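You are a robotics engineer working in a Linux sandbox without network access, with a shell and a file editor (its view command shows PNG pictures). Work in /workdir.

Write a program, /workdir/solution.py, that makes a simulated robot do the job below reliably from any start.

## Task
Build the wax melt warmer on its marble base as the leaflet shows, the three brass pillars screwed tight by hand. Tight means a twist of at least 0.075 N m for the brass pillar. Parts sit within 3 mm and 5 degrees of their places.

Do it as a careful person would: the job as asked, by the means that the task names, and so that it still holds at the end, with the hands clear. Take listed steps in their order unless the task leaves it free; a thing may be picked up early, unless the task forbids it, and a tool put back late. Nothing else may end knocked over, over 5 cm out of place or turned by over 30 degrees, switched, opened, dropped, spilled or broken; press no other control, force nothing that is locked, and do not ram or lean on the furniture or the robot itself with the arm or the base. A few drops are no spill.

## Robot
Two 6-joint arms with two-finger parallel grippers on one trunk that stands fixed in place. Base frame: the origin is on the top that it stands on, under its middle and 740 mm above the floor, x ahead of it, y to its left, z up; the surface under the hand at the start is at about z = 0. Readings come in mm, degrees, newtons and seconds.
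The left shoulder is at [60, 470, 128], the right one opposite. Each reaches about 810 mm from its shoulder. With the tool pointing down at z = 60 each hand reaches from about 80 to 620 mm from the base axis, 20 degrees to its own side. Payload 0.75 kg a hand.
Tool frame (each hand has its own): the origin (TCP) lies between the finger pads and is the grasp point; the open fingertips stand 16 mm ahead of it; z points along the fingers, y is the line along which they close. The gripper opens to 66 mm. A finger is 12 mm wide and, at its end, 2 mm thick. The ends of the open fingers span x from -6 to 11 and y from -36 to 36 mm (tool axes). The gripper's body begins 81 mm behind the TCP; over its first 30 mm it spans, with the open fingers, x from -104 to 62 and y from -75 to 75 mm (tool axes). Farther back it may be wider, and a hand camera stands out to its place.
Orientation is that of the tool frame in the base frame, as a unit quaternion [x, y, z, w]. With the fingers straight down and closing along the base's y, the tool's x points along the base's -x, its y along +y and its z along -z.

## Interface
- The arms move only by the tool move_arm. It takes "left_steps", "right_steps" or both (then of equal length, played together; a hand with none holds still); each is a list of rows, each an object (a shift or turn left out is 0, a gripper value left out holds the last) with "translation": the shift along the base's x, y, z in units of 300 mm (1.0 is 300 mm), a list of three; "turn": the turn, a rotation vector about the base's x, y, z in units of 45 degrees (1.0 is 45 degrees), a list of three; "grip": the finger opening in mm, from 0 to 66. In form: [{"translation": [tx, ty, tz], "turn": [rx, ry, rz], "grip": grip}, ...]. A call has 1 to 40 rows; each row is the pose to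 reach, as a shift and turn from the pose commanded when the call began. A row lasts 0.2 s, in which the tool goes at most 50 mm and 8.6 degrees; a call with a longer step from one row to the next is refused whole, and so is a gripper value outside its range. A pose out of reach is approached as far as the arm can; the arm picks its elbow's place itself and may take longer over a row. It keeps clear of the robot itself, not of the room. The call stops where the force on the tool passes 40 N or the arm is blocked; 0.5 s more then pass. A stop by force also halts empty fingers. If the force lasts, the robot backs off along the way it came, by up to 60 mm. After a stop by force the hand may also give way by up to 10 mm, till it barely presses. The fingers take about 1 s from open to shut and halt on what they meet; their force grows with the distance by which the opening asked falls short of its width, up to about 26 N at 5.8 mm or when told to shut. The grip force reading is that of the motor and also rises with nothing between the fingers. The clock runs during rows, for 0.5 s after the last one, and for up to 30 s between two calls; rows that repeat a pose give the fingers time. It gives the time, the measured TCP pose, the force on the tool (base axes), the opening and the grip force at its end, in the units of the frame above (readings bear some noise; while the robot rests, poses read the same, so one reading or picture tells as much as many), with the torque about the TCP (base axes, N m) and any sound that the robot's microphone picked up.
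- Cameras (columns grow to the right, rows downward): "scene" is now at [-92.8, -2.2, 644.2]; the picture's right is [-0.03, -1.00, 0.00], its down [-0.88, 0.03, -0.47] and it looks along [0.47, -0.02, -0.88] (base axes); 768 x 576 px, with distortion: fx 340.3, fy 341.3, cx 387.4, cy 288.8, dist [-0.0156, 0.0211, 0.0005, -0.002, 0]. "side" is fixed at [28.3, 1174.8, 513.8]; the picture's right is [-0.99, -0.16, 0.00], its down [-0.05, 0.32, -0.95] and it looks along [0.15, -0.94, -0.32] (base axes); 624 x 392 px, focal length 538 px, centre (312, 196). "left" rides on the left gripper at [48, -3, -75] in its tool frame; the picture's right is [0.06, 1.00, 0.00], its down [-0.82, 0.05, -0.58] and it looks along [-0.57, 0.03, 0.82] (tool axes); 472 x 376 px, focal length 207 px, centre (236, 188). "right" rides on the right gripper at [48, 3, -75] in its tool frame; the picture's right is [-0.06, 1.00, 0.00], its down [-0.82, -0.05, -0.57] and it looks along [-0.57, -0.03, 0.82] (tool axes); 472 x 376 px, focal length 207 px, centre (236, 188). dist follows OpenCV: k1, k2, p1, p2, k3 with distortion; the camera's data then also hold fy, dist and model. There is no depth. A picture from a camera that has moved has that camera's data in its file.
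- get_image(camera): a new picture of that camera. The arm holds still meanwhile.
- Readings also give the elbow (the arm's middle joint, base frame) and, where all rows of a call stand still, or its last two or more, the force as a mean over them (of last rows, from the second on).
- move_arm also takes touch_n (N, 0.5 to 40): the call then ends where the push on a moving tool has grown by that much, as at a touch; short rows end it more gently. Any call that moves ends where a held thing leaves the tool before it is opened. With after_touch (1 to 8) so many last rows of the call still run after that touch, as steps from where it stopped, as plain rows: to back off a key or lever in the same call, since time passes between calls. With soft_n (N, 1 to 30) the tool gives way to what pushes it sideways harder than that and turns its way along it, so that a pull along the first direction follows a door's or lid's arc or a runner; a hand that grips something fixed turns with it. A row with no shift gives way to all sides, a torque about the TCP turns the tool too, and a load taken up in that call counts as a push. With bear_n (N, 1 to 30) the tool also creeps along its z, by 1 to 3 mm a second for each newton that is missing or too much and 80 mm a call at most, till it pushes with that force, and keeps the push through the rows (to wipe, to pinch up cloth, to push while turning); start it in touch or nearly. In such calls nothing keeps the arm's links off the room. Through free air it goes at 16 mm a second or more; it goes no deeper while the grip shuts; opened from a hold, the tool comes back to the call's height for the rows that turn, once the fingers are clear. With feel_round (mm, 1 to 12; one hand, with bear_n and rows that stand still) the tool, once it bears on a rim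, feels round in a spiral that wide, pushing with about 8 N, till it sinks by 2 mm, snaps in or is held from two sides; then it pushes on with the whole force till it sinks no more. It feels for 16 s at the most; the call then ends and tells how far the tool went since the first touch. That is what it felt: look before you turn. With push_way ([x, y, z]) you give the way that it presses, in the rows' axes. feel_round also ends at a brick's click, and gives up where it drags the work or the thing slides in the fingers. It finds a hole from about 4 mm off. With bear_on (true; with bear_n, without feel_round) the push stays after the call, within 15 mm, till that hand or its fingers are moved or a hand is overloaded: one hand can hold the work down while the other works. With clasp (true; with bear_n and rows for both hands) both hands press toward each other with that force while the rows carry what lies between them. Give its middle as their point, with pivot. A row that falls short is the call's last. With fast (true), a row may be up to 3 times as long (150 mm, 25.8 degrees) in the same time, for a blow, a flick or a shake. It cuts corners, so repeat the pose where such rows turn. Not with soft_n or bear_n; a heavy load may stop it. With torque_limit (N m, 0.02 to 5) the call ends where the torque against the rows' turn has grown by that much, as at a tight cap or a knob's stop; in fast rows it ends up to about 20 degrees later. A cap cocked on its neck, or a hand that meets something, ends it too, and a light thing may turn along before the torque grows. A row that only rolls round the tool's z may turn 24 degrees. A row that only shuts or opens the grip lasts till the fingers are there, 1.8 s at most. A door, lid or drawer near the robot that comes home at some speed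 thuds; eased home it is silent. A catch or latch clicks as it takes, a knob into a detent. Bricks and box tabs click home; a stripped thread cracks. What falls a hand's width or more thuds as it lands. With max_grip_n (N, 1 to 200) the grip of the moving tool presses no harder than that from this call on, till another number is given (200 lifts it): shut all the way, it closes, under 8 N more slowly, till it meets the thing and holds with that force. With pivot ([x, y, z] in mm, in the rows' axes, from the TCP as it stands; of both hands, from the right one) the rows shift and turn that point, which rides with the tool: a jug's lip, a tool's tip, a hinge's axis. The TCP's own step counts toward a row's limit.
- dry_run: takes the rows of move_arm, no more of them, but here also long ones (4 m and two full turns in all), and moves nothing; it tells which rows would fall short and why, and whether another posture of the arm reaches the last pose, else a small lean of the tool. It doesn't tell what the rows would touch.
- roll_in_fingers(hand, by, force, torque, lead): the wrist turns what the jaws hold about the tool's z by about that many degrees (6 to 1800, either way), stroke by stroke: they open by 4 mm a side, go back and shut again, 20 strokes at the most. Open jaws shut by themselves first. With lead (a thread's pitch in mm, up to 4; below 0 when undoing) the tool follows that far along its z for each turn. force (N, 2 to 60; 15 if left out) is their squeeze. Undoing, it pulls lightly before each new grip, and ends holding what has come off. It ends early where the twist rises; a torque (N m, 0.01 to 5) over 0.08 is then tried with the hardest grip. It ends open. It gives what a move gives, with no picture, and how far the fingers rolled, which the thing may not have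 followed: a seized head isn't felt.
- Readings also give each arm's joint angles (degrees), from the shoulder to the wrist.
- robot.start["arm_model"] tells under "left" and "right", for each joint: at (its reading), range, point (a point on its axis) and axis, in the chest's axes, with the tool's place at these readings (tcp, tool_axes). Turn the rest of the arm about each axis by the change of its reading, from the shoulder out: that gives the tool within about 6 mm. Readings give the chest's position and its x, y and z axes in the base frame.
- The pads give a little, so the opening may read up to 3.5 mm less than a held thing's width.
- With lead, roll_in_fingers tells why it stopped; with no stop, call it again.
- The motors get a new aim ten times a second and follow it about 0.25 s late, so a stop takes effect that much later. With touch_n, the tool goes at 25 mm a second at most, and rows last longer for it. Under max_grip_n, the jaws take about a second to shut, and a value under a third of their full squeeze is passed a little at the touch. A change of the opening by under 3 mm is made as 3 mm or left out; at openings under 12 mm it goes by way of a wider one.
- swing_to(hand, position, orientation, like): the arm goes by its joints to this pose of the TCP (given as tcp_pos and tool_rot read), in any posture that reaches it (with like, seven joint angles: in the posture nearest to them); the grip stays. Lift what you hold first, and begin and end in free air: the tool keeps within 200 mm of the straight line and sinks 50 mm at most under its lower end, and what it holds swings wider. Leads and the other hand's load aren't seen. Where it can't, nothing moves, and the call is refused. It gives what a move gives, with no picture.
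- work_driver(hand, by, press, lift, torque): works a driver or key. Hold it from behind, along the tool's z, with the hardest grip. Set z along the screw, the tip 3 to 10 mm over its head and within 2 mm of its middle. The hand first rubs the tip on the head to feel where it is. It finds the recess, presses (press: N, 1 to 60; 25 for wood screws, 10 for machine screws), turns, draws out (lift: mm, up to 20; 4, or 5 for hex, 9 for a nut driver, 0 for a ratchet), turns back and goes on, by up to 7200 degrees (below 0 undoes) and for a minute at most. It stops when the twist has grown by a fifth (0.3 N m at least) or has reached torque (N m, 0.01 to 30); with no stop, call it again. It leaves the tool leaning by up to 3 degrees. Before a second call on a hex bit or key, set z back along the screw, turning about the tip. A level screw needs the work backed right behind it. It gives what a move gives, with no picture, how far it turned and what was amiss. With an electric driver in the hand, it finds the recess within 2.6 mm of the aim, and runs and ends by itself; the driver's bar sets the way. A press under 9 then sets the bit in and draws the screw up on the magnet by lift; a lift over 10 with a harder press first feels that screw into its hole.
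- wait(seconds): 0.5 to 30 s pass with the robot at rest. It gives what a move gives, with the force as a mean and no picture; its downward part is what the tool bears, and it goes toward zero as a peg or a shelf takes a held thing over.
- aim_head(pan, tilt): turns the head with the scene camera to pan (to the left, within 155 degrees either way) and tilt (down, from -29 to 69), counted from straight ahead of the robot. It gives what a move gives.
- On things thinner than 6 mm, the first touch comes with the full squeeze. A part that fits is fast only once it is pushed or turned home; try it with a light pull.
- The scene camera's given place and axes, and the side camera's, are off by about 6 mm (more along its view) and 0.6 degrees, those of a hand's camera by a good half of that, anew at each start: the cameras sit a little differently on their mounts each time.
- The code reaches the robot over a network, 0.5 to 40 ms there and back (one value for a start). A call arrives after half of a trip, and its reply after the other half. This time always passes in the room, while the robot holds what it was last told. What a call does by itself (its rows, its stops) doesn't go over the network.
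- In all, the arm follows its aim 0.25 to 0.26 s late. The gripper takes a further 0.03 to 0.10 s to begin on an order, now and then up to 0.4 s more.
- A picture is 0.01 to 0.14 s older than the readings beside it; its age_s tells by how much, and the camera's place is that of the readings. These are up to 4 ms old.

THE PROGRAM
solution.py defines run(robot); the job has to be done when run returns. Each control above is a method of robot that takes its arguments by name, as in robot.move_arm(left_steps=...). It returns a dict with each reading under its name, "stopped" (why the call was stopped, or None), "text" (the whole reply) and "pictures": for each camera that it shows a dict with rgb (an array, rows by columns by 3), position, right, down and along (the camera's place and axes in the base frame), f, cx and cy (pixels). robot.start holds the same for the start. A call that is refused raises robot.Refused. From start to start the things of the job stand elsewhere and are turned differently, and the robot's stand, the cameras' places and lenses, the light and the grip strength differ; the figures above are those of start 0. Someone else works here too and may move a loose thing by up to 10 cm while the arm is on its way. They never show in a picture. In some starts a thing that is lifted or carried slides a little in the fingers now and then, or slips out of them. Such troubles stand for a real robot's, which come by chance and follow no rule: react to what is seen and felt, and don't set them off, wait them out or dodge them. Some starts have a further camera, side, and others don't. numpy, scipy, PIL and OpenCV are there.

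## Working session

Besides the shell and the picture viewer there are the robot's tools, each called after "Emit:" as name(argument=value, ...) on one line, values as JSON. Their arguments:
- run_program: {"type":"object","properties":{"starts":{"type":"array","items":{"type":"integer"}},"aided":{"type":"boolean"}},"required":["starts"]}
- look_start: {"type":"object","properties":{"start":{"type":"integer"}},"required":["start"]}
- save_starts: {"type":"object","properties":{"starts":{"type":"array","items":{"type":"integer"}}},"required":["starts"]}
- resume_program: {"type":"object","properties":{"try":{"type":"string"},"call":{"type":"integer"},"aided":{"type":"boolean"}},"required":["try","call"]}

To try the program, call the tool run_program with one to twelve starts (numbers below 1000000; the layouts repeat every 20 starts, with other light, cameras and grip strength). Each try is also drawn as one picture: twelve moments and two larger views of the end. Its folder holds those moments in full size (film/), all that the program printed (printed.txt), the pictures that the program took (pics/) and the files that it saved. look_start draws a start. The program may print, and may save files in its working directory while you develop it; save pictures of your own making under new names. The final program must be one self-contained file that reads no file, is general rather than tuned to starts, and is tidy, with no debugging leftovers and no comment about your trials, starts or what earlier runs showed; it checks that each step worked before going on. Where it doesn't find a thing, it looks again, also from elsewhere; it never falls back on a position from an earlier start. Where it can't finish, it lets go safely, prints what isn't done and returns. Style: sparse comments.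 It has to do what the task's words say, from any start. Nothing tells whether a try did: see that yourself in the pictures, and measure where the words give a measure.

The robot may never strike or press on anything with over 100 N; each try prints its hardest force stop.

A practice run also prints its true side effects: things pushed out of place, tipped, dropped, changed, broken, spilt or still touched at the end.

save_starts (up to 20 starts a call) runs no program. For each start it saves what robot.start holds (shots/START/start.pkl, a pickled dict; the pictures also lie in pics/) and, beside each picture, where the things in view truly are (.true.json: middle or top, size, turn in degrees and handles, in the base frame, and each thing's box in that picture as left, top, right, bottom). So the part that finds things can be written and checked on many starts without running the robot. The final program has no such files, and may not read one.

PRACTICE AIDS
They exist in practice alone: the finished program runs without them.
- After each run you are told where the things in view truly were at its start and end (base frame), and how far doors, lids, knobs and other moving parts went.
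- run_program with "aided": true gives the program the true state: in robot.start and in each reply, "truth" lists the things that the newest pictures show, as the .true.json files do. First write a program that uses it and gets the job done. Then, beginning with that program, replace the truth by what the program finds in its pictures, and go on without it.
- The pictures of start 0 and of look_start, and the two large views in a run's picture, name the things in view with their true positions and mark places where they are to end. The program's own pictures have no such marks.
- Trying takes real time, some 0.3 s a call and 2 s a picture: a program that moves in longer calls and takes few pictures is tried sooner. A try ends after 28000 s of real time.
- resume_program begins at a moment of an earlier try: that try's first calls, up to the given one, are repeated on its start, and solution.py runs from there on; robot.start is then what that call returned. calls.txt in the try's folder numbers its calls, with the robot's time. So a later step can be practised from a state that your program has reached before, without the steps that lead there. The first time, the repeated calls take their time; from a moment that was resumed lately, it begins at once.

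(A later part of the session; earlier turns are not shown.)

```bash
cd /workdir && cat src/e_scene.py && sed -n 1,330p src/f_job.py
```

```text
# ---- The table as the head camera sees it ----

CELL = 3.0
TABLE = np.stack(np.meshgrid(np.arange(60, 690, CELL), np.arange(-560, 560, CELL), [0.0], indexing="ij"), -1)[:, :, 0]


def find_leaflet(view):
    _, T = max((search(view, LEAFLET, flat(520, y), 150, 5, range(-16, 17, 4), blur=2.5) for y in (-100, 50, 200)),
               key=lambda found: found[0])
    return fit(view, LEAFLET, T, [10, 10, 0.1, 0.01, 0.01, 4])[0]


def open_table(view):
    """The cells of the table that no known thing covers in this picture."""
    covered = np.zeros(view.rgb.shape[:2], np.uint8)
    for piece, T in view.solids:
        cv2.fillConvexPoly(covered, silhouette(view, apply(T, piece.P))[1].round().astype(np.int32), 1)
    uv = view.pixels(TABLE)
    return view.framed(uv) & (sample(cv2.dilate(covered, np.ones((5, 5))).astype(np.float32), uv) == 0)


def table_colours(view, free):
    """Log brightness, red over green and green over blue of each cell, against the bare table's."""
    logs = np.log(cv2.GaussianBlur(view.rgb.astype(np.float32), (0, 0), 0.7) + 12)
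    r, g, b = (sample(logs[..., c], view.pixels(TABLE)) for c in range(3))
    colours = np.stack([(r + g + b) / 3, r - g, g - b], -1)
    return colours - np.median(colours[free], 0)


def find_on_table(view, thing):
    """The best match for a thing among the spots that have its colour and size, with its score."""
    free = open_table(view)
    off = (table_colours(view, free) - thing.colour) / ([0.25, 0.05, 0.05] + abs(thing.colour) * [0, 0.25, 0.15])
    alike = (np.exp(-(off ** 2).sum(-1) / 2) * free).astype(np.float32)
    width = thing.size / CELL
    spots = cv2.GaussianBlur(alike, (0, 0), 0.6 * width) - cv2.GaussianBlur(alike, (0, 0), 1.5 * width)
    peaks = np.argwhere((spots == cv2.dilate(spots, np.ones((13, 13)))) & (spots > max(0.03, 0.25 * spots.max())))
    strength = spots[tuple(peaks.T)]
    model, best = thing.assembly(), (0.0, None)
    for i in np.argsort(-strength)[:4]:
        spot = TABLE[tuple(peaks[i])]
        spot = spot + (view.T[:3, 3] - spot) * min(thing.height, 18) / view.T[2, 3]
        _, T = search(view, model, flat(*spot[:2]), 57 if thing.period else 18, 3, thing.yaws(6))
        T = fit(view, model, T, [4, 4, 0.1, 0.01, 0.01, 4 if thing.period else 0.01], (3, 2, 2))[0]
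        score = search(view, model, T, 0, 1, blur=1.0)[0] * min(1.0, strength[i] / 0.25) ** 0.5
        score *= 0.5 ** sum(norm(T[:2, 3] - p) < 30 for p in thing.not_at)
        best = max(best, (score, T), key=lambda found: found[0])
    return best


def make_things():
    wood, white = (-0.75, 0.19, 0.14), (0.08, -0.08, -0.18)
    things = dict(base=Thing("marble base", BASE, white, 70, 120),
                  stand=Thing("pane stand", STAND, wood, 50, 180),
                  block=Thing("pillar block", BLOCK, wood, 25, 180),
                  plate=Thing("top plate", PLATE, (-0.96, -0.1, -0.24), 68, 120, width=55.5, grip=23),
                  holder=Thing("teal holder", HOLDER, (-0.45, -0.62, -0.23), 23, width=46, grip=26),
                  light=Thing("night light", LIGHT, (-0.45, 0.75, -0.11), 18, width=38, grip=24.5, force=10),
                  dish=Thing("melt dish", DISH, white, 30, width=60, grip=25),
                  wax=Thing("wax melt", WAX, (-0.2, 0.21, -0.73), 17, width=33, grip=26.5, force=10))
    for hole, slot in zip(HOLES, SLOTS):
        Thing("brass pillar", PILLAR, (-0.4, 0.2, 0.6), 8, width=14, grip=75).put(hole, things["block"])
        Thing("amber pane", PANE, (-0.6, 0.47, 0.45), 30, 180, width=3, grip=62).put(slot, things["stand"])
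    return things


# ---- The job ----

TRACKING = (3, 3, 3, 0.6, 0.6, 2)


class Room:
    """Distances from balls to groups of convex pieces. The first group is the robot, which keeps a margin of its own."""

    def __init__(self, groups):
        planes = [piece.planes @ inv(T) for group in groups for piece, T in group]
        self.planes, self.margins = np.vstack(planes), np.eye(len(groups))[0] * 15
        self.pieces, self.groups = (np.cumsum([0] + [len(p) for p in parts[:-1]]) for parts in (planes, groups))

    def gaps(self, T, balls):
        d = apply(T, balls[:, :3]) @ self.planes[:, :3].T + self.planes[:, 3]
        return np.minimum.reduceat((np.maximum.reduceat(d, self.pieces, axis=1) - balls[:, 3:]).min(0), self.groups) - self.margins


def level(T, z=0.0):
    return flat(T[0, 3], T[1, 3], z, heading(T[:, 0]))


def grasp_of(height, direction, tilt, aside=2.4):
    """The tool in a thing's frame. The pads' middle lies a little aside of the tool's axis."""
    R = rz(direction) @ ry(-tilt) @ DOWN
    return pose(R, UP * (height - 10 + 0.08 * abs(tilt)) - R @ [aside, 0, 10])


def turns(seat, step):
    return [seat @ flat(0, 0, 0, a) for a in range(0, 360, step)]


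def vacant(parent, seats):
    return [seat for seat in seats if all(norm(gap(seat, thing.local)[:2]) > 10 for thing in parent.children)]


def crown_shift(view, pillar, across):
    """How far along its axis a pillar's top must be moved to look as it did when it was gripped."""
    shifts = np.array([[z, y] for z in np.arange(-12, 4, 0.25) for y in np.arange(-1.5, 1.6, 0.5)])
    reliefs = view.relief(apply(pillar.T, CROWN) + (shifts @ [pillar.T[:3, 2], across])[:, None])
    likeness = np.corrcoef(pillar.crown, reliefs)[0, 1:]
    return shifts[likeness.argmax(), 0] if likeness.max() > 0.5 else 0.0


def presses(thing, depth):
    """Heights to aim at in turn, each with the height under which the thing then counts as down."""
    if depth <= 2:
        return [(0, 1.5), (-2, 1.5), (-5, 3)]
    gentle = [(depth - 5, -9)] if thing.model is PILLAR else []
    return gentle + [(-3, 0.3 * depth), (-7, depth - 2.5 if thing.height < 30 else depth / 2)]


def open_width(thing):
    return min(66.0, thing.width + (10 if thing.model is WAX and thing.parent else 18))


class Job:
    def __init__(self, robot):
        self.robot = robot
        self.arms = [Arm(robot, "left"), Arm(robot, "right")]
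        self.things = make_things()
        self.base = self.things["base"]
        self.all = [thing for root in self.things.values() for thing in root.family()]
        self.fixed, self.head_shift = solids(ROBOT, np.eye(4)), np.zeros(3)
        self.leaflet = None

    # -- Looking --

    def groups(self, skip=()):
        known = [thing for thing in self.all if thing not in skip and not thing.root().lost and not thing.lost]
        return [self.fixed, solids(LEAFLET, self.leaflet)] + [solids(thing.model, thing.T) for thing in known]

    def nearest(self, point):
        return min(self.arms, key=lambda arm: norm(arm.shoulder - point))

    def head_view(self):
        for arm in self.arms:
            self.park(arm)
        view = View(self.robot.get_image(camera="scene")["pictures"]["scene"])
        view.T[:3, 3] += self.head_shift
        return view

    def survey(self):
        """Find all things on the table with the head camera."""
        view = self.head_view()
        self.leaflet = find_leaflet(view)
        for thing in self.things.values():
            thing.lost = True
        for thing in self.things.values():
            view.solids = sum(self.groups(), [])
            score, T = find_on_table(view, thing)
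            if score > 0.2:
                thing.lost = False
                thing.put(level(T))

    def overviews(self, near):
        yield self.head_view()
        for spot in [np.clip(near, [160, -400, 0], [500, 400, 0])] + [np.array([x, y, 0]) for y in (0, 280, -280) for x in (220, 420)]:
            arm = self.nearest(spot)
            self.travel(arm, self.viewpoint(arm, spot, distance=200))
            yield arm.look()

    def find(self, thing):
        """Look for a lost thing in the seats near where it was, then on the table from several places."""
        last = thing.T
        for parent, seat in thing.likely:
            if parent and norm(gap(last, parent.T @ seat)[:2]) < 50:
                thing.put(parent.T @ seat, parent)
                self.seated(None, thing)
                if not thing.lost:
                    return
        thing.likely, best = [], (0.0, None)
        thing.put(level(last))
        for view in self.overviews(last[:3, 3]):
            view.solids = view.solids + sum(self.groups(), [])
            best = max(best, find_on_table(view, thing), key=lambda found: found[0])
            if best[0] > 0.45:
                break
        if best[0] < 0.15:
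            raise Failure("the %s is not to be found" % thing.name)
        thing.lost = False
        thing.put(level(best[1]))

    def sight(self, view, thing, radius, sigma=(5, 5, 1, 0.4, 0.4, 3)):
        """Look for a standing thing, with what is on it, near where it was; if it is there, note its pose."""
        own, model = view.solids, thing.assembly()
        view.solids = own + sum(self.groups(thing.family())[2:], [])
        T = thing.T if thing.parent else level(thing.T)
        if radius:
            _, T = search(view, model, T, radius, 2 + radius / 40, range(-8, 9, 4) if thing.period else [0], blur=2)
        sigma = np.multiply(sigma, [1, 1, 1, 1, 1, 1 if thing.period else 0.01])
        T, share, count = fit(view, model, T, sigma, (10, 7, 5, 3, 2, 2))
        if radius and thing.model is PLATE:
            _, T = search(view, PIN_HOLES + SECTORS, T, 1, 1, range(-60, 60, 2))
            T, share, count = fit(view, model, T, sigma, (4, 3, 2, 2))
        view.solids = own
        if share < 0.55 or count < 20:
            return False
        thing.put(T, thing.parent)
        return True

    def track(self, view, root, radius, sigma=TRACKING):
        """Sight a thing that stands on the table; if it is gone, it is lost."""
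        if not (self.sight(view, root, radius, sigma) or (radius < 45 and self.sight(view, root, 45))):
            root.lost = True
            root.not_at.append(root.T[:2, 3])
            raise Trouble("the %s is not where it was" % root.name)

    def in_hand(self, view, arm, pressed):
        """Measure how the held thing lies in the fingers, where it may have slid, or turned if it was pressed on."""
        thing, frame = arm.children[0], arm.T @ flat(0, 0, 8)
        if not arm.holds(thing):
            raise Trouble("the %s has left the fingers" % thing.name)

        def refit(sigma, drops):
            best = (15, thing.T)
            for drop in drops:
                T, share, count = fit(view, thing.model, raised(thing.T, -drop), sigma, (12, 8, 5, 3, 2, 2), frame)
                if share > 0.35 and count > 1.05 * best[0]:
                    best = (count, T)
            thing.put(best[1], arm)

        swing = 3 if pressed else 1.2
        if thing.model is not PILLAR:
            return refit([1, 0.5, 2.5, 0.4, swing, 0.4], (0, 4))
        for _ in range(2):
            refit([0.15, 0.5, 0.1, 0.4, swing, 0.4], [0])
            thing.local = thing.local @ flat(0, 0, crown_shift(view, thing, frame[:3, 1]))

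    def seated(self, arm, thing):
        """Look whether a thing sits where it was put, first from where this arm is. If not, note where it is or that it is lost."""
        seat, parent, middle = thing.local, thing.parent, flat(0, 0, thing.height / 2)
        for yaw in [None] * bool(arm) + [0, 70, -70]:
            if yaw is not None:
                arm = self.nearest(thing.T[:3, 3])
                self.travel(arm, self.viewpoint(arm, (thing.T @ middle)[:3, 3], yaw))
            view, thing.lost = arm.look(), False
            if parent:
                thing.put(thing.T)
                self.sight(view, parent.root(), 0 if yaw is None else 12, TRACKING)
                thing.put(parent.T @ seat, parent)
            if self.sight(view, thing, 0, (2, 2, 2, 2, 2, 2)) or self.sight(view, thing, 20, (4, 4, 5, 5, 5, 4)):
                off = gap(seat @ middle, thing.local @ middle)
                good = norm(off[:2]) < (2.3 if thing.model is WAX else 4) and abs(off[2]) < 3.5 and norm(off[3:5]) < 4
                if not parent or (yaw is not None and not good):
                    return not parent
                thing.local = seat
                if good:
                    return True
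        thing.lost = True
        return False

    def viewpoint(self, arm, point, yaw=0.0, back=10.0, distance=120.0):
        """A free pose from which the hand's camera sees this point."""
        room, balls = Room(self.groups(arm.children)), self.balls(arm)
        for distance in np.arange(distance, distance + 130, 15):
            T = arm.aim(point, yaw)
            T = arm.eased(T @ pose(np.eye(3), [back, 0, -distance]), point)
            if room.gaps(T, balls).min() > 20:
                break
        return T

    def calibrate(self):
        sightings, miss = [], np.inf
        for arm in self.arms:
            arm.offset, arm.mount = np.zeros(6), arm.finger_mount
        for arm in self.arms:
            count = 0
            for yaw, back, distance in ((0, 10, 170), (-80, 10, 130), (80, 10, 130), (0, 110, 130), (0, 0, 110)):
                self.travel(arm, self.viewpoint(arm, apply(self.base.T, UP * DECK), yaw, back, distance))
                view, known = arm.look(), self.base.T
                if self.sight(view, self.base, 25 if count else 60, (20, 20, 20, 5, 5, 5)):
                    sightings.append((arm, arm.q, inv(view.T) @ self.base.T))
                    (known, miss), count = calibrate(self.arms, sightings), count + 1
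                self.base.put(known)
            if count < 3 or miss > 6:
                raise Trouble("the hands' cameras could not be tuned on the base")

    # -- Moving about --

    def balls(self, arm, opening=None):
        balls = hand_balls(arm.opening if opening is None else opening)
        for thing in arm.children:
            P = np.vstack([piece.P[::1 + len(piece.P) // 24] for piece in thing.model] + [np.outer(range(0, int(thing.height), 15), UP)])
            balls = np.vstack([balls, np.c_[apply(thing.local, P), np.full(len(P), 1.0)]])
        return balls

    def lifted(self, arm, T, dz):
        """T raised; where that is out of reach, tilted about the lowest point of the hand or of what it holds."""
        T = raised(T, dz)
        return arm.eased(T, apply(T, arm.children[0].local[:3, 3] if arm.children else [0, 0, 16]))

    def travel(self, arm, goal, **options):
        for other in self.arms:
            if other is not arm:
                self.park(other)
        self.cross(arm, goal, **options)

    def cross(self, arm, goal, **options):
        """Up, across at the least height that clears everything, and down."""
        if arm.adrift:
            arm.anchor()
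        start, room, balls = arm.T, Room(self.groups(arm.children)), self.balls(arm, max(arm.opening, options.get("grip", 0)))
        low = norm(gap(start, goal)[:2]) < 60 or (arm.children and not any(thing.lost for thing in self.all))
        routes = []
        for z in range(40 if low else 140, 340, 20):
            a, b = (self.lifted(arm, T, z - T[2, 3]) if z > T[2, 3] + 4 else T for T in (start, goal))
            legs = [(start, a), (b, goal)]
            worst = min(room.gaps(T, balls).min() for T in arm.between(a, b, np.linspace(0, 1, 25)))
            ends = min(room.gaps(T, balls).min() for leg in legs for T in arm.between(*leg, [0.25, 0.5, 0.75]))
            routes.append((min(worst, ends + 15), [T for T in (a, b) if T is not start and T is not goal]))
            if worst > 20:
                break
        arm.move(*max(routes, key=lambda route: route[0])[1], goal, speed=130 if arm.children else 200, **options)

    def park(self, arm):
        goal = arm.aim(arm.shoulder + [230, arm.sign * 20, 130])
        if arm.parked:
            return
        if self.leaflet is None:
            arm.anchor()
            arm.move(goal, speed=200)
        else:
            self.cross(arm, goal)
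        arm.parked = True

    def recover(self):
        """Note what has left the fingers, and get clear after a stop."""
        for arm in self.arms:
            for thing in arm.children:
                if not arm.holds(thing):
                    thing.put(level(thing.T))
                    thing.lost = True
            with suppress(Trouble):
                if arm.shut and not arm.children:
                    arm.grip(min(66, arm.opening + 10))
                if arm.adrift:
                    arm.stops.append(arm.T)
                    arm.move(self.lifted(arm, arm.T, 40), speed=60, free=False)

    def persist(self, action, tries):
        for _ in range(tries):
            try:
                for thing in self.all:
                    if thing.lost:
                        self.find(thing)
                return action()
            except (Trouble, self.robot.Refused) as trouble:
                why = str(trouble)
                self.recover()
        raise Failure(why)

    # -- Choosing an arm and a grasp --

    def effort(self, arm, thing, T, lift, room, balls):
        """What speaks against this tool pose with a straight lift from it; infinite if it cannot be."""
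        if not (arm.reaches(T) and arm.reaches(raised(T, lift))):
            return np.inf
        gaps = np.min([room.gaps(raised(T, dz), balls) for dz in (0, 20, 40)], 0)
        if gaps.min() < (6 if thing.model is PANE else 1):
            return np.inf
        roll, far = abs(ik(arm.shoulder, T)[5]), max(0, stretch(arm.shoulder, raised(T, lift)) - 540)
        stops = sum(norm(gap(S, T)[:2]) < 30 and norm(gap(S, T)[3:]) < 20 for S in arm.stops)
        return 0.2 * (np.maximum(0, 16 - gaps) ** 2).sum() + 0.05 * roll + 0.15 * far + 0.01 * max(0, far - 20) ** 2 + 25 * stops

    def grasps(self, thing):
        """Each way (effort, arm, grasp) to take a thing."""
        if thing.parent in self.arms:
            yield 0, thing.parent, inv(thing.local)
            return
        room, balls = Room(self.groups([thing, thing.parent])), hand_balls(open_width(thing))
        for tilt in (8, 14, 20) if thing.model is PANE else (0, 8, -8, 15, -15, 22, 30, 38):
            for arm in self.arms:
                for direction in (0, 180) if thing.period == 180 else np.arange(0, 360, 15) - heading(thing.T[:, 0]):
                    grasp = grasp_of(thing.grip, direction, tilt)
                    T = level(thing.T, thing.T[2, 3]) @ grasp
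                    yield max(tilt, -2 * tilt) + self.effort(arm, thing, T, 22 if thing.parent else 10, room, balls), arm, grasp

    def plan(self, thing, parent, seats):
        """The best (effort, arm, grasp, seat) to take a thing to one of these seats on its parent, or on the table."""
        room, balls = Room(self.groups([thing, parent])), hand_balls(min(66, thing.width + 6))
        best, known = (np.inf, None, None, None), {}
        for taking, arm, grasp in self.grasps(thing):
            for seat in seats if taking < best[0] else ():
                T = (parent.T @ seat if parent else seat) @ grasp
                key = (arm, *T.round(1).flat)
                if key not in known:
                    known[key] = self.effort(arm, thing, T, 16, room, balls)
```

```bash
cd /workdir && sed -n 330,640p src/f_job.py; cat dbg.py build.sh ed.py
```

```text
                    known[key] = self.effort(arm, thing, T, 16, room, balls)
                if taking + known[key] < best[0]:
                    best = (taking + known[key], arm, grasp, seat)
        return best

    # -- Taking and setting down --

    def approach(self, arm, thing, grasp, opening):
        """Bring the open fingers round a thing."""
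        planned, clear = thing.T, thing.height - apply(grasp, UP * 16)[2] + 8

        def goal(dz):
            return self.lifted(arm, level(thing.T, thing.T[2, 3]) @ grasp, dz)

        for radius in (45, 12, 12):
            self.travel(arm, goal(clear + 18), grip=opening)
            before = thing.T
            self.track(arm.look(), thing.root(), radius, (5, 5, 1, 0.4, 0.4, 3))
            moved = gap(planned, thing.T)
            if norm(moved[:3]) > 15 or abs(moved[5]) > 8:
                raise Trouble("the %s has moved" % thing.name)
            if norm(gap(before, thing.T)[:2]) < 4:
                break
        if opening < thing.width + 12:
            arm.move(goal(clear), speed=70)
            arm.settle(goal(clear), apply(goal(clear), UP * 16), 1.0, 3)
        arm.move(goal(10), goal(0), speed=70)
        arm.settle(goal(0), apply(goal(0), UP * 8), 1.0, 4)

    def withdraw(self, arm, thing):
        arm.grip(min(66, thing.width + (6 if thing.model is WAX else 8)))
        arm.move(self.lifted(arm, arm.T, thing.T[2, 3] + thing.height - arm.T[2, 3] + 42), speed=70)

    def pick(self, arm, thing, grasp):
        self.approach(arm, thing, grasp, open_width(thing))
        arm.grip(0, thing.force)
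        thing.likely, thing.misses = [(thing.parent, thing.local)], 0
        if not arm.holds(thing):
            arm.grip(open_width(thing))
            arm.move(self.lifted(arm, arm.T, 40), speed=70)
            thing.lost = True
            raise Trouble("the fingers missed the %s" % thing.name)
        aside = apply(inv(arm.T) @ thing.T, UP * thing.grip)[1]
        thing.put(nudge(thing.T, np.r_[-arm.T[:3, 1] * aside, 0, 0, 0]), arm)
        if thing.model is PILLAR:
            thing.crown = arm.look().relief(apply(thing.T, CROWN))
        arm.move(raised(arm.T, 22), speed=50, free=False)
        if not arm.holds(thing):
            raise Trouble("the %s has left the fingers" % thing.name)

    def entry(self, thing, depth):
        """The point that enters first, the thing's pose at the rim of its seat, and its way in. A pane goes corner first."""
        if thing.model is not PANE:
            return np.zeros(3), flat(0, 0, depth), []
        side = np.sign(thing.local[0, 0])
        corner = np.array([side * 33.7, 0, 0])
        leaning = pose(ry(5 * side), corner) @ flat(*-corner)
        return corner, flat(-4 * side, 0, depth) @ leaning, [flat(-4 * side, 0, depth - 5) @ leaning,
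                                                            flat(1.5 * side, 0, depth - 5) @ leaning, flat(side, 0, depth - 7)]

    def place(self, arm, thing, parent, seat, depth):
        """Lower the held thing into its seat, which is that deep; lift and aim anew while it stays on the rim."""
        def target():
            return parent.T @ seat if parent else seat

        def goal(T):
            return arm.eased(target() @ T @ inv(thing.local), apply(target() @ T, tip))

        def look(pressed):
            view, before = arm.look(), target()
            self.in_hand(view, arm, pressed)
            if parent and thing.model is not PLATE:
                self.track(view, parent.root(), 6)
            if norm(gap(before, target())[:2]) > 12 or lean(goal(np.eye(4)) @ thing.local @ inv(target())) > 3.5:
                raise Trouble("the %s or its place has moved" % thing.name)

        def off():
            return (inv(target()) @ thing.T)[:3, 3]

        thing.likely, thing.misses = [(parent, seat)] + thing.likely[-1:], thing.misses + 1
        tip, rim, way = self.entry(thing, depth)
        self.travel(arm, goal(raised(rim, 22)))
        look(thing.misses > 1)
        for again, aside in enumerate(((0, 0), (0, 0), (0, 0), (0, 1.5), (0, -1.5), (1.5, 0), (-1.5, 0))):
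            arm.move(goal(raised(rim, 8)), speed=50)
            look(again)
            over = flat(*aside, 3) @ rim
            arm.move(goal(over), speed=50)
            arm.settle(goal(over), apply(target() @ over, tip), 0.7, 3)
            for dz, left in presses(thing, depth):
                arm.move(*(goal(flat(*aside) @ T) for T in way * (dz == -3) + [flat(0, 0, dz)]), speed=25, free=False)
                down = off()[2] < left
                if down or off()[2] > depth - 1 > 1:
                    break
            if down and thing.model in (WAX, PILLAR):
                look(False)
                down = norm(off()[:2]) < (1.3 if thing.model is WAX else 2) and off()[2] < 3.5
            if down and arm.holds(thing):
                return thing.put(target(), parent)
        raise Trouble("the %s does not go in" % thing.name)

    def bring(self, things, parent, seats, depth, tries=14, direct=False):
        """Take one of these things to one of these seats. A pillar on its stud stays in the fingers."""
        def attempt():
            for thing in things:
                if thing.parent is parent and any(np.allclose(thing.local, seat) for seat in seats):
                    return thing
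            (_, arm, grasp, seat), thing = min(((self.plan(t, parent, seats), t) for t in things), key=lambda r: r[0][0])
            if not direct and (arm is None or (thing.parent is arm and thing.misses > 2)):
                things[:] = [self.relay(things, parent, seats)]
                raise Trouble("the %s needs another grasp" % thing.name)
            if arm is None:
                raise Trouble("the %s is out of reach" % thing.name)
            if thing.parent is not arm:
                if thing.model is PLATE and parent:
                    self.travel(arm, self.lifted(arm, parent.T @ seat @ grasp, 35))
                    self.track(arm.look(), parent, 12)
                self.pick(arm, thing, grasp)
            things[:] = [thing]
            self.place(arm, thing, parent, seat, depth)
            if thing.model is not PILLAR or parent is not self.base:
                self.withdraw(arm, thing)
                if not self.seated(arm, thing):
                    raise Trouble("the %s does not sit right" % thing.name)
            return thing

        return self.persist(attempt, tries)

    def stations(self, thing):
        """Where a thing can be put down between two grasps, as (parent, seats, depth)."""
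        block, stand = self.things["block"], self.things["stand"]
        if thing.model is PILLAR:
            return [(block, turns(seat, 15), HOLE_DEPTH) for seat in vacant(block, HOLES)]
        if thing.model is PANE:
            return [(rack, turns(seat, 180), depth) for rack, seats, depth in ((self.base, CHANNELS, CHANNEL_DEPTH), (stand, SLOTS, SLOT_DEPTH))
                    for seat in vacant(rack, seats)]
        return self.free_spots(thing)

    def free_spots(self, thing):
        spots = [flat(x, y) for x in range(160, 450, 40) for y in range(-200, 210, 40)]
        room, ball = Room(self.groups([thing])), np.array([[0, 0, 10, thing.size]])
        return [(None, turns(T, 30), 2) for T in sorted(spots, key=lambda T: 0.1 * abs(T[1, 3]) - min(60, room.gaps(T, ball).min()))[:6]]

    def relay(self, things, parent, seats):
        """Put one of these things down where a hand can take it on to one of these seats."""
        best = (np.inf, None, None)
        for thing in things:
            home = thing.T, thing.parent
            for station in self.stations(thing):
                there, _, _, seat = self.plan(thing, *station[:2])
                if seat is not None:
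                    thing.put(station[0].T @ seat if station[0] else seat, station[0])
                    onward = self.plan(thing, parent, seats)[0]
                    best = min(best, (there + onward + 50 * (station[0] is not self.base), thing, station), key=lambda r: r[0])
                    thing.put(*home)
        if best[1] is None:
            raise Failure("the %s is out of reach" % things[0].name)
        return self.bring([best[1]], *best[2], tries=8, direct=True)

    # -- Screwing --

    def stroke(self, pillar, arm, tilt):
        """The longest clockwise run of directions in which this arm can hold the pillar."""
        room, balls = Room(self.groups([pillar, self.base])), hand_balls(24)
        foot, best, run = flat(*pillar.T[:3, 3]), [], []
        for direction in arm.azimuth(foot[:3, 3]) + np.arange(150, -151, -5):
            T = foot @ grasp_of(SCREW_GRIP, direction, tilt)
            run = run + [direction] if arm.reaches(T, 1) and room.gaps(T, balls).min() > 6 else []
            best = max(best, run, key=len)
        return best

    def screw(self, pillar):
        """Run a pillar down in strokes until it seats, twist it as hard as the fingers can, and test the twist."""
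        def grasp(direction):
            return grasp_of(SCREW_GRIP, direction, tilt, 2.4 if tilt else 1.5)

        def hold(direction):
            return flat(*pillar.T[:3, 3]) @ grasp(direction)

        holder = next((arm for arm in self.arms if arm.shut), None)
        options = [(self.stroke(pillar, arm, tilt), arm, tilt) for arm in self.arms for tilt in (0, 10, 18, 26, 34)]
        run, arm, tilt = max(options, key=lambda o: len(o[0]) * (0.3 if o[2] else 1) - 0.2 * o[2] + 3 * (o[1] is holder))
        if len(run) < 8:
            raise Failure("a pillar is out of reach for screwing")
        if arm is not holder:
            if holder:
                self.withdraw(holder, pillar)
            self.approach(arm, pillar, flat(0, 0, 0, -heading(pillar.T[:, 0])) @ grasp(run[0]), 30)
        stage, test, early = 0, 0.09, 0
        for _ in range(45):
            sweep, step, limit = ((300, 15, 0.05), (30, 5, 0.14), (30, 5, test))[stage]
            now = run[0] + wrap(heading(-arm.T[:, 0]) - run[0] + 150) - 150
            first = min(run[0], max(now, run[-1] + sweep))
            last = max(run[-1], first - sweep)
            arm.grip(24)
            if not tilt and lean(arm.T) < 2:
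                arm.roll(arm.command[5] + now - first)
            else:
                arm.move(hold(first), speed=110)
            self.sight(arm.look(), self.base, 4, TRACKING)
            miss = gap(arm.T, hold(first))
            if norm(miss[:2]) > 1.2 or abs(miss[2]) > 5 or norm(miss[3:5]) > 1.2:
                arm.move(hold(first), speed=60)
                arm.settle(hold(first), hold(first)[:3, 3], 0.9, 3)
            arm.relax(0.4, grip=0, max_grip_n=200)
            if arm.opening > pillar.width:
                arm.grip(0)
            if not arm.holds(pillar):
                pillar.lost = True
                raise Trouble("the fingers missed the pillar")
            begun = heading(-arm.T[:, 0])
            if tilt:
                poses = [hold(d) for d in np.linspace(first, last, int((first - last) / min(step, 7)) + 2)[1:]]
                felt = not arm.follow(poses, free=False, torque_limit=limit)
            else:
                felt = not arm.roll(arm.command[5] + first - last, step, torque_limit=limit)
            pillar.turned += wrap(begun - heading(-arm.T[:, 0]) - 150) + 150
            pillar.local = flat(*pillar.local[:2, 3], DECK + max(0, 3 - pillar.turned / 360))
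            if stage == 2 and felt:
                self.withdraw(arm, pillar)
                if not self.seated(arm, pillar):
                    raise Trouble("a pillar does not sit right")
                return
            if stage == 2:
                stage, test = 0, max(0.078, test - 0.006)
            elif stage == 0 and felt and pillar.turned < 900 and early < 4:
                early += 1
            elif felt or stage == 1:
                stage += 1
        raise Trouble("a pillar does not get tight")

    # -- The steps --

    def prepare(self):
        """Find the things, and tune the hands' cameras and the head's on the base."""
        self.head_shift = np.zeros(3)
        self.survey()
        if self.base.lost:
            self.find(self.base)
        self.calibrate()
        base = self.base.T
        self.survey()
        shift = gap(self.base.T, base)[:3]
        if self.base.lost or norm(shift) > 45:
            raise Trouble("the base has moved")
        for thing in self.things.values():
            thing.put(base if thing is self.base else flat(*shift) @ thing.T)
        self.head_shift, self.leaflet = shift, flat(*shift) @ self.leaflet

    def stack(self, name, below, z, depth):
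        thing = self.things[name]
        self.bring([thing], self.things[below], turns(flat(0, 0, z), thing.period or 15), depth)

    def fill(self, model, seats, step, depth):
        """Bring a loose thing of this kind to the vacant seat on the base that is hardest to reach."""
        loose = [thing for thing in self.all if thing.model is model and thing.parent is not self.base]
        seat = max(vacant(self.base, seats), key=lambda s: min(self.plan(t, self.base, turns(s, step))[0] for t in loose))
        return self.bring(loose, self.base, turns(seat, step), depth)

    def add_pillar(self):
        pillar = self.fill(PILLAR, STUDS, 15, STUD_DEPTH)
        seat = pillar.local

        def attempt():
            if pillar.parent is not self.base:
                self.bring([pillar], self.base, turns(seat, 15), STUD_DEPTH)
            self.screw(pillar)

        self.persist(attempt, 5)

    def steps(self):
        return ([("finding the parts", lambda: self.persist(self.prepare, 4)),
                 ("the teal holder in the brass ring", lambda: self.stack("holder", "base", DECK, 5.5)),
                 ("the night light in the holder", lambda: self.stack("light", "holder", 19, 7))]
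                + [("pillar %d screwed tight" % n, self.add_pillar) for n in (1, 2, 3)]
                + [("pane %d in its channel" % n, lambda: self.fill(PANE, CHANNELS, 180, CHANNEL_DEPTH)) for n in (1, 2, 3)]
                + [("the top plate on the pins", lambda: self.stack("plate", "base", DECK + 95, 10)),
                   ("the dish on the collar", lambda: self.stack("dish", "plate", 11, 6)),
                   ("the wax melt in the dish", lambda: self.stack("wax", "dish", 11, 2))])

    def finish(self):
        """Put down whatever is still held, and take the hands away."""
        for thing in self.all:
            thing.lost = False
        for arm in self.arms:
            for thing in list(arm.children):
                for station in self.stations(thing) + self.free_spots(thing):
                    if arm.children:
                        with suppress(Failure):
                            self.bring([thing], *station, tries=1, direct=True)
            with suppress(Failure):
                self.persist(lambda: self.park(arm), 3)


def run(robot):
    job = Job(robot)
    steps = job.steps()
    try:
        while steps:
            steps[0][1]()
            steps.pop(0)
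    except Failure as failure:
        print("Stopped because %s. Not done: %s." % (failure, "; ".join(name for name, _ in steps)))
    job.finish()


import pickle, sys
np.set_printoptions(suppress=True, linewidth=200, precision=1)
LOG = open('log.txt', 'w')
def log(*a): print(*a, file=LOG, flush=True)
def say(*a): log(*a); print(*a)
FITS, _fit, _send, _look = [], fit, Arm.send, Arm.look
def fit(view, model, T, sigma, reaches=(6, 4, 3, 2, 2), frame=None):
    r = _fit(view, model, T, sigma, reaches, frame)
    who = sys._getframe(1)
    if who.f_code.co_name not in ('find_on_table', 'find_leaflet', 'find_mount'):
        th = who.f_locals.get('thing'); name = th.name if th else ''
        FITS.append(dict(who=who.f_code.co_name.replace('refit', 'in_hand'), by=sys._getframe(2).f_code.co_name, name=name, rgb=view.rgb, f=view.f, c=view.c, cam=view.T.copy(), solids=list(view.solids), model=model, T0=T, T=r[0], sigma=sigma, frame=frame, share=r[1], count=r[2]))
        log('      fit%d' % (len(FITS) - 1), FITS[-1]['by'], who.f_code.co_name, name, '%.2f %d' % r[1:], gap(T, r[0]) if frame is None else gap(inv(frame) @ T, inv(frame) @ r[0]))
    return r
def dump():
    import gzip
    class P(pickle.Pickler):
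        def reducer_override(s, o):
            if isinstance(o, Piece): return dict, (dict(o.__dict__, pid=id(o)),)
            return NotImplemented
    with gzip.open('fits.pkl.gz', 'wb', 1) as f: P(f).dump(FITS)
    pickle.dump(MOVES, open('moves.pkl', 'wb'))
MOVES = []
def _logsend(self, commands, **o):
    c0, q0 = self.command.copy(), self.q.copy()
    try: return _send(self, commands, **o)
    finally:
        MOVES.append(dict(side=self.side, c0=c0, q0=q0, commands=np.array(commands), q=self.q.copy(), offset=self.offset.copy(), o=o, held=len(self.children), t=self.reply['time'], who=sys._getframe(3).f_code.co_name, force=self.reply[self.side + '_ft_force'], torque=self.reply[self.side + '_wrist_torque'], opening=self.opening))
        snd = {k: v for k, v in self.reply.items() if 'sound' in k or 'heard' in k}
        if any(snd.values()): say('  SOUND', now(self), snd)
Arm.send = _logsend
class Count:
    def __init__(s, robot, n=0): s.robot, s.n, s.start, s.Refused, s.last = robot, n, robot.start, robot.Refused, robot.start
    def __getattr__(s, name):
        def call(**k):
            s.last = getattr(s.robot, name)(**k); s.n += 1
            return s.last
        return call
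def checkpoint(J, tag):
    owners = J.all + J.arms
    st = dict(n=J.robot.n, things=[(owners.index(t.parent) if t.parent else None, t.local, t.lost) for t in J.all],
              arms=[{k: v for k, v in a.__dict__.items() if k not in ('robot', 'children')} for a in J.arms],
              job=dict(leaflet=J.leaflet, head_shift=J.head_shift))
    pickle.dump(st, open('ck_%s.pkl' % tag, 'wb')); log('CK', tag, J.robot.n)
def restore(robot, path):
    st = pickle.load(open(path, 'rb'))
    class Dummy:
        start = pickle.load(open('/workdir/shots/0/start.pkl', 'rb'))
    J = Job(Dummy); J.robot = Count(robot, st['n']); owners = J.all + J.arms
    for a, d in zip(J.arms, st['arms']): d.pop('width'); a.__dict__.update(d); a.robot = J.robot
    for t in J.all: t.children = []
    for t, (p, L, *lost) in zip(J.all, st['things']):
        t.parent, t.local, t.lost = None if p is None else owners[p], L, any(lost)
        if t.parent: t.parent.children.append(t)
    J.__dict__.update(st['job'])
    return J
def trace(cls, name, post):
    f = getattr(cls, name)
    def g(self, *a, **k):
        r = f(self, *a, **k); post(self, r, *a, **k); return r
    setattr(cls, name, g)
def now(a): return 't%d c%d f%d' % (a.reply['time'], a.robot.n, len(FITS))
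HOPS = []
trace(Job, 'pick', lambda J, r, arm, thing, grasp: log(' pick', now(arm), arm.side[0], thing.name, 'tilt %d' % round(lean(grasp)), 'open', arm.opening, gap(inv(grasp), thing.local)))
trace(Job, 'place', lambda J, r, arm, thing, parent, seat, depth: log(' place', now(arm), thing.name))
_move = Arm.move
def _m(self, *g, **k):
    r = _move(self, *g, **k); fr = sys._getframe(1)
    if fr.f_code.co_name == 'place' and k.get('free') is False:
        L = fr.f_locals; log('   down', L['aside'], L['dz'], gap(np.eye(4), inv(L['target']()) @ L['thing'].T), self.reply[self.side+'_ft_force'])
        if L['dz'] == presses(L['thing'], L['depth'])[0][0]: HOPS.append(L['thing'].name.split()[-1][:3])
    return r
Arm.move = _m
_inh = Job.in_hand
def _i(self, view, arm, pressed):
    t = arm.children[0]; before = t.local
    _inh(self, view, arm, pressed); g = gap(before, t.local)
    if norm(g[:3]) > 3 or norm(g[3:]) > 2.5: say('  SLID', now(arm), arm.children[0].name, g)
Job.in_hand = _i
_cs = crown_shift
def crown_shift(view, pillar, across):
    r = _cs(view, pillar, across); log('      crown', r, '%.2f' % np.corrcoef(pillar.crown, view.relief(apply(pillar.T @ flat(0, 0, r), CROWN)))[0, 1]); return r
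def _seated(J, r, arm, thing):
    f = FITS[-1]; log(' seated', r, thing.name, '%.2f' % f['share'], gap(f['T0'], f['T']))
trace(Job, 'seated', _seated)
def _twist(arm, r, *a, **k):
    if 'torque_limit' in k: log('   twist', now(arm), arm.side[0], 'tilt %d' % lean(arm.T), k['torque_limit'], 'by %.0f' % (arm.q[5] - arm.q5), 'STOP' if not r else '', arm.opening)
    arm.q5 = arm.q[5]
trace(Arm, 'roll', _twist); trace(Arm, 'follow', _twist)
TURNS = []
trace(Job, 'screw', lambda J, r, pillar: (TURNS.append(round(pillar.turned)), log(' screwed', pillar.turned, J.base.T[:2, 3], '%.1f' % heading(J.base.T[:, 0]))))
trace(Job, 'find', lambda J, r, thing: say('  FOUND', thing.name, thing.T[:3, 3], thing.parent and thing.parent.name))
_rec = Job.recover
def _r(self):
    a = max(self.arms, key=lambda a: a.reply['time'])
    say('  TROUBLE', now(a), str(sys.exc_info()[1])[:110], a.opening, a.T[:3, 3]); log(a.reply['text']); _rec(self)
Job.recover = _r
RESUME = None
def run(robot):
    J = restore(robot, '/workdir/runs/%s/ck_%d.pkl' % RESUME) if RESUME else Job(Count(robot))
    try:
        for i, (name, step) in enumerate(J.steps()):
            if RESUME and i < RESUME[1]: continue
            if i: checkpoint(J, i)
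            step()
            if not i: log([a.offset for a in J.arms], J.head_shift, [t.name for t in J.all if t.lost])
    except Failure as e: say('FAILURE', name, e)
    finally:
        try: J.finish()
        finally: print(' '.join(HOPS), TURNS); dump()
#!/bin/sh
cd /workdir
cat src/*.py > core.py
cat core.py "$@" > solution.py
def sub(path, *pairs):
    path='/workdir/src/'+path if not path.startswith('/') else path
    s=open(path).read()
    for a,b in pairs:
        assert s.count(a)==1,(path,a,s.count(a))
        s=s.replace(a,b)
    open(path,'w').write(s)
```

```bash
cd /workdir && cat dev.py t44.py t45.py t43.py t23.py t27.py; ls runs | tail -30; ls -la /tmp/pan.pkl
```

```text
from core import *
import pickle, json, glob, time
from mont import mont
np.set_printoptions(suppress=True,linewidth=200,precision=2)
def draw(view, items, k=3, crop=True, pad=15, flip=True, label=None):
    im = cv2.resize(view.rgb[..., ::-1], None, fx=k, fy=k, interpolation=cv2.INTER_CUBIC)
    U=[]
    for model,T in items:
        for p,P,n in outline(view, model, T):
            for u in view.pixels(apply(T,P)):
                cv2.circle(im, tuple(((u + .5) * k - .5).round().astype(int).tolist()), 1 if k>1.5 else 0, (255, 0, 0) if p.tint not in('black','teal','purple') else (0,0,255), -1); U.append(u)
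    if crop and U:
        U=np.array(U); a=(np.maximum((U.min(0)-pad)*k,0)).astype(int); b=((U.max(0)+pad)*k).astype(int)
        im=im[a[1]:b[1],a[0]:b[0]]
    im=np.ascontiguousarray(im[::-1, ::-1] if flip else im)
    if label: cv2.putText(im,label,(3,12),0,0.45,(0,0,255),1)
    return im
class Fake:
    def __init__(s,st): s.start=st
def start(s): return pickle.load(open(f'shots/{s}/start.pkl','rb'))
def truth(s):
    out=[]
    for f in glob.glob(f'shots/{s}/pics/000_*.true.json'):
        for t in json.load(open(f))['things']:
            if not any(o['name']==t['name'] and o['centre']==t['centre'] for o in out): out.append(t)
    return out
def loadfits(run):
    import gzip
    F=pickle.load(gzip.open(glob.glob(f'runs/{run}*/fits.pkl.gz')[0]))
    memo={}
    def pc(d):
        if id(d) not in memo:
            p=Piece.__new__(Piece); p.__dict__.update(d); memo[id(d)]=p
        return memo[id(d)]
    for e in F:
        v=View.__new__(View); v.rgb,v.f,v.c,v.T,v.maps=e['rgb'],e['f'],e['c'],e['cam'],{}
        v.solids=[(pc(p),T) for p,T in e['solids']]; e['view']=v; e['model']=[pc(p) for p in e['model']]
    return F
def show(run,idx,cols=4,k=2,crop=True,out='v/a.png',scale=1,pad=25):
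    F=loadfits(run) if isinstance(run,str) else run
    cv2.imwrite(out,mont([draw(F[i]['view'],[(F[i]['model'],F[i]['T'])],k=k,crop=crop,pad=pad,label=f"{i} {F[i]['who']} {F[i]['share']:.2f}") for i in idx],cols,scale))
from dev import *
import os
E=[]
for d in sorted(glob.glob('runs/02[57]_start*')):
    run=os.path.basename(d); F=loadfits(run); last=None; L0=None; n=0
    for i,e in enumerate(F):
        if e['who']=='sight' and e['by']=='track' and e['sigma'][0]==5: fresh=True
        if e['who']=='in_hand' and e['name']=='amber pane' and e['rgb'] is not last:
            last=e['rgb']
            if fresh: L0=inv(e['frame'])@e['T0']; n=0; fresh=False
            n+=1
            if n<12 or n%6==0:
                v=e['view']; v.solids=[(p,T) for p,T in v.solids]; E.append((run[2]+run[-2:]+':%d'%i,v,e['frame'],L0,n,e['T']))
pickle.dump(E,open('/tmp/pan.pkl','wb')); print(len(E))
from dev import *
import sys
E=pickle.load(open('/tmp/pan.pkl','rb'))
def corners(L):
    s=np.sign(L[0,0]); return np.array([[-33.7*s,0,76],[33.7*s,0,76],[33.7*s,0,0]])
def strip(lab,v,fr,T,k=2,extra=None):
    u=v.pixels(apply(T,corners(inv(fr)@T)))
    d=(u[1]-u[0]); d/=norm(d); n=np.array([-d[1],d[0]]); o=v.pixels(apply(fr,[2,0,-14]))
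    o=u[0]+d*((o-u[0])@d)
    t=np.arange(-100,190,1/k); s=np.arange(-12,12,1/k)
    G=o+t[:,None,None]*d+s[None,:,None]*n
    im=np.stack([sample(v.rgb[...,c].astype(np.float32),G) for c in (2,1,0)],-1).astype(np.uint8).copy()
    for w in u:
        y=int(((w-o)@d+100)*k); cv2.line(im,(0,y),(9,y),(255,0,0),1); cv2.line(im,(24*k-10,y),(24*k,y),(255,0,0),1)
    cv2.putText(im,lab[:3],(1,10),0,0.35,(0,0,255),1); cv2.putText(im,lab[4:],(1,21),0,0.35,(0,0,255),1)
    return im
if __name__=='__main__':
    S=[e for e in E if e[4]==2][:42]
    cv2.imwrite('v/a.png',mont([strip(lab,v,fr,fr@L0) for lab,v,fr,L0,n,T in S],42,1))
from dev import *
import sys
F=loadfits(sys.argv[1]); ims=[]
for i in map(int,sys.argv[2:]):
    e=F[i]; v=e['view']; k=3
    u=v.pixels(apply(e['frame'],[0,0,0])); x=int(u[0])
    im=cv2.resize(v.rgb[...,::-1],None,fx=k,fy=k,interpolation=cv2.INTER_CUBIC)
    for c in v.pixels(apply(e['T'],PANE[0].P)): cv2.circle(im,tuple(((c+.5)*k).astype(int).tolist()),2,(255,0,0),-1)
    im=np.ascontiguousarray(im[:,(x-28)*k:(x+28)*k][::-1,::-1]); cv2.putText(im,str(i),(3,14),0,0.5,(0,0,255),1); ims.append(im)
    L=inv(e['frame'])@e['T']; print(i,apply(L,[0,0,54]),rotvec(L[:3,:3]@DOWN) )
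cv2.imwrite('v/a.png',mont(ims,len(ims),1))
from dev import *
import sys
def marks(e,k=2,T=None,label=''):
    v=e['view']; T=e['T'] if T is None else T
    im=cv2.resize(v.rgb[...,::-1],None,fx=k,fy=k,interpolation=cv2.INTER_CUBIC); U=[]
    for p,P,n in outline(v,e['model'],T):
        uv=v.pixels(apply(T,P)); o,s=edges(v,p.tint,uv,n,np.full(len(P),2.0))
        for u,a,b in zip(uv,o,s):
            cv2.circle(im,tuple(((u+.5)*k-.5).round().astype(int).tolist()),1,(255,0,0) if b>0.03 and abs(a)<1.3 else (0,0,255),-1); U.append(u)
    if U:
        U=np.array(U); a=(np.maximum((U.min(0)-15)*k,0)).astype(int); b=((U.max(0)+15)*k).astype(int); im=im[a[1]:b[1],a[0]:b[0]]
    im=np.ascontiguousarray(im[::-1,::-1]); cv2.putText(im,label+' %.2f'%e['share'],(3,12),0,0.45,(0,0,255),1); return im
if __name__=='__main__':
    ims=[]; C={}
    for a in sys.argv[2:]:
        r,i=a.split(':')
        if r not in C: C[r]=loadfits(r)
        ims.append(marks(C[r][int(i)],label=a[4:]))
    cv2.imwrite('v/a.png',mont(ims,int(sys.argv[1]),1))
from dev import *
import sys
np.set_printoptions(precision=2)
M=pickle.load(open(f'runs/{sys.argv[1]}/moves.pkl','rb'))
for i,m in enumerate(M):
    if not float(sys.argv[2])<=m['t']<=float(sys.argv[3]): continue
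    a=Arm.__new__(Arm); a.bias=np.zeros(6); a.width=np.array([0.3, 1.1, 0.72, 0.15, 0.24, 0.25]); sh=np.array([60,470*(1 if m['side']=='left' else -1),128.])
    c=m['commands'][-1]; q=m['q']; mid,half=a.band(q)
    print(i,'t%.0f'%m['t'],m['who'],'dc',(c-m['c0'])[[1,2,4]],'dq',(q-m['q0'])[[1,2,4]],'lead',(c-q-mid)[[1,2,4]],'h%.2f'%half[1],fk(sh,q+m['offset'])[:3,3].round(1),len(m['commands']),m['force'][2],m['opening'])
020_start4
020_start5
020_start6
020_start7
020_start8
020_start9
021_start7
022_start12
023_start8
024_start25
024_start27
024_start28
024_start32
025_start21
025_start24
025_start25
025_start28
025_start32
025_start36
026_start24
027_start20
027_start21
027_start22
027_start23
027_start24
027_start26
027_start29
027_start30
027_start31
027_start36
-rw-r--r-- 1 agent agent 64179965 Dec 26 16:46 /tmp/pan.pkl
```

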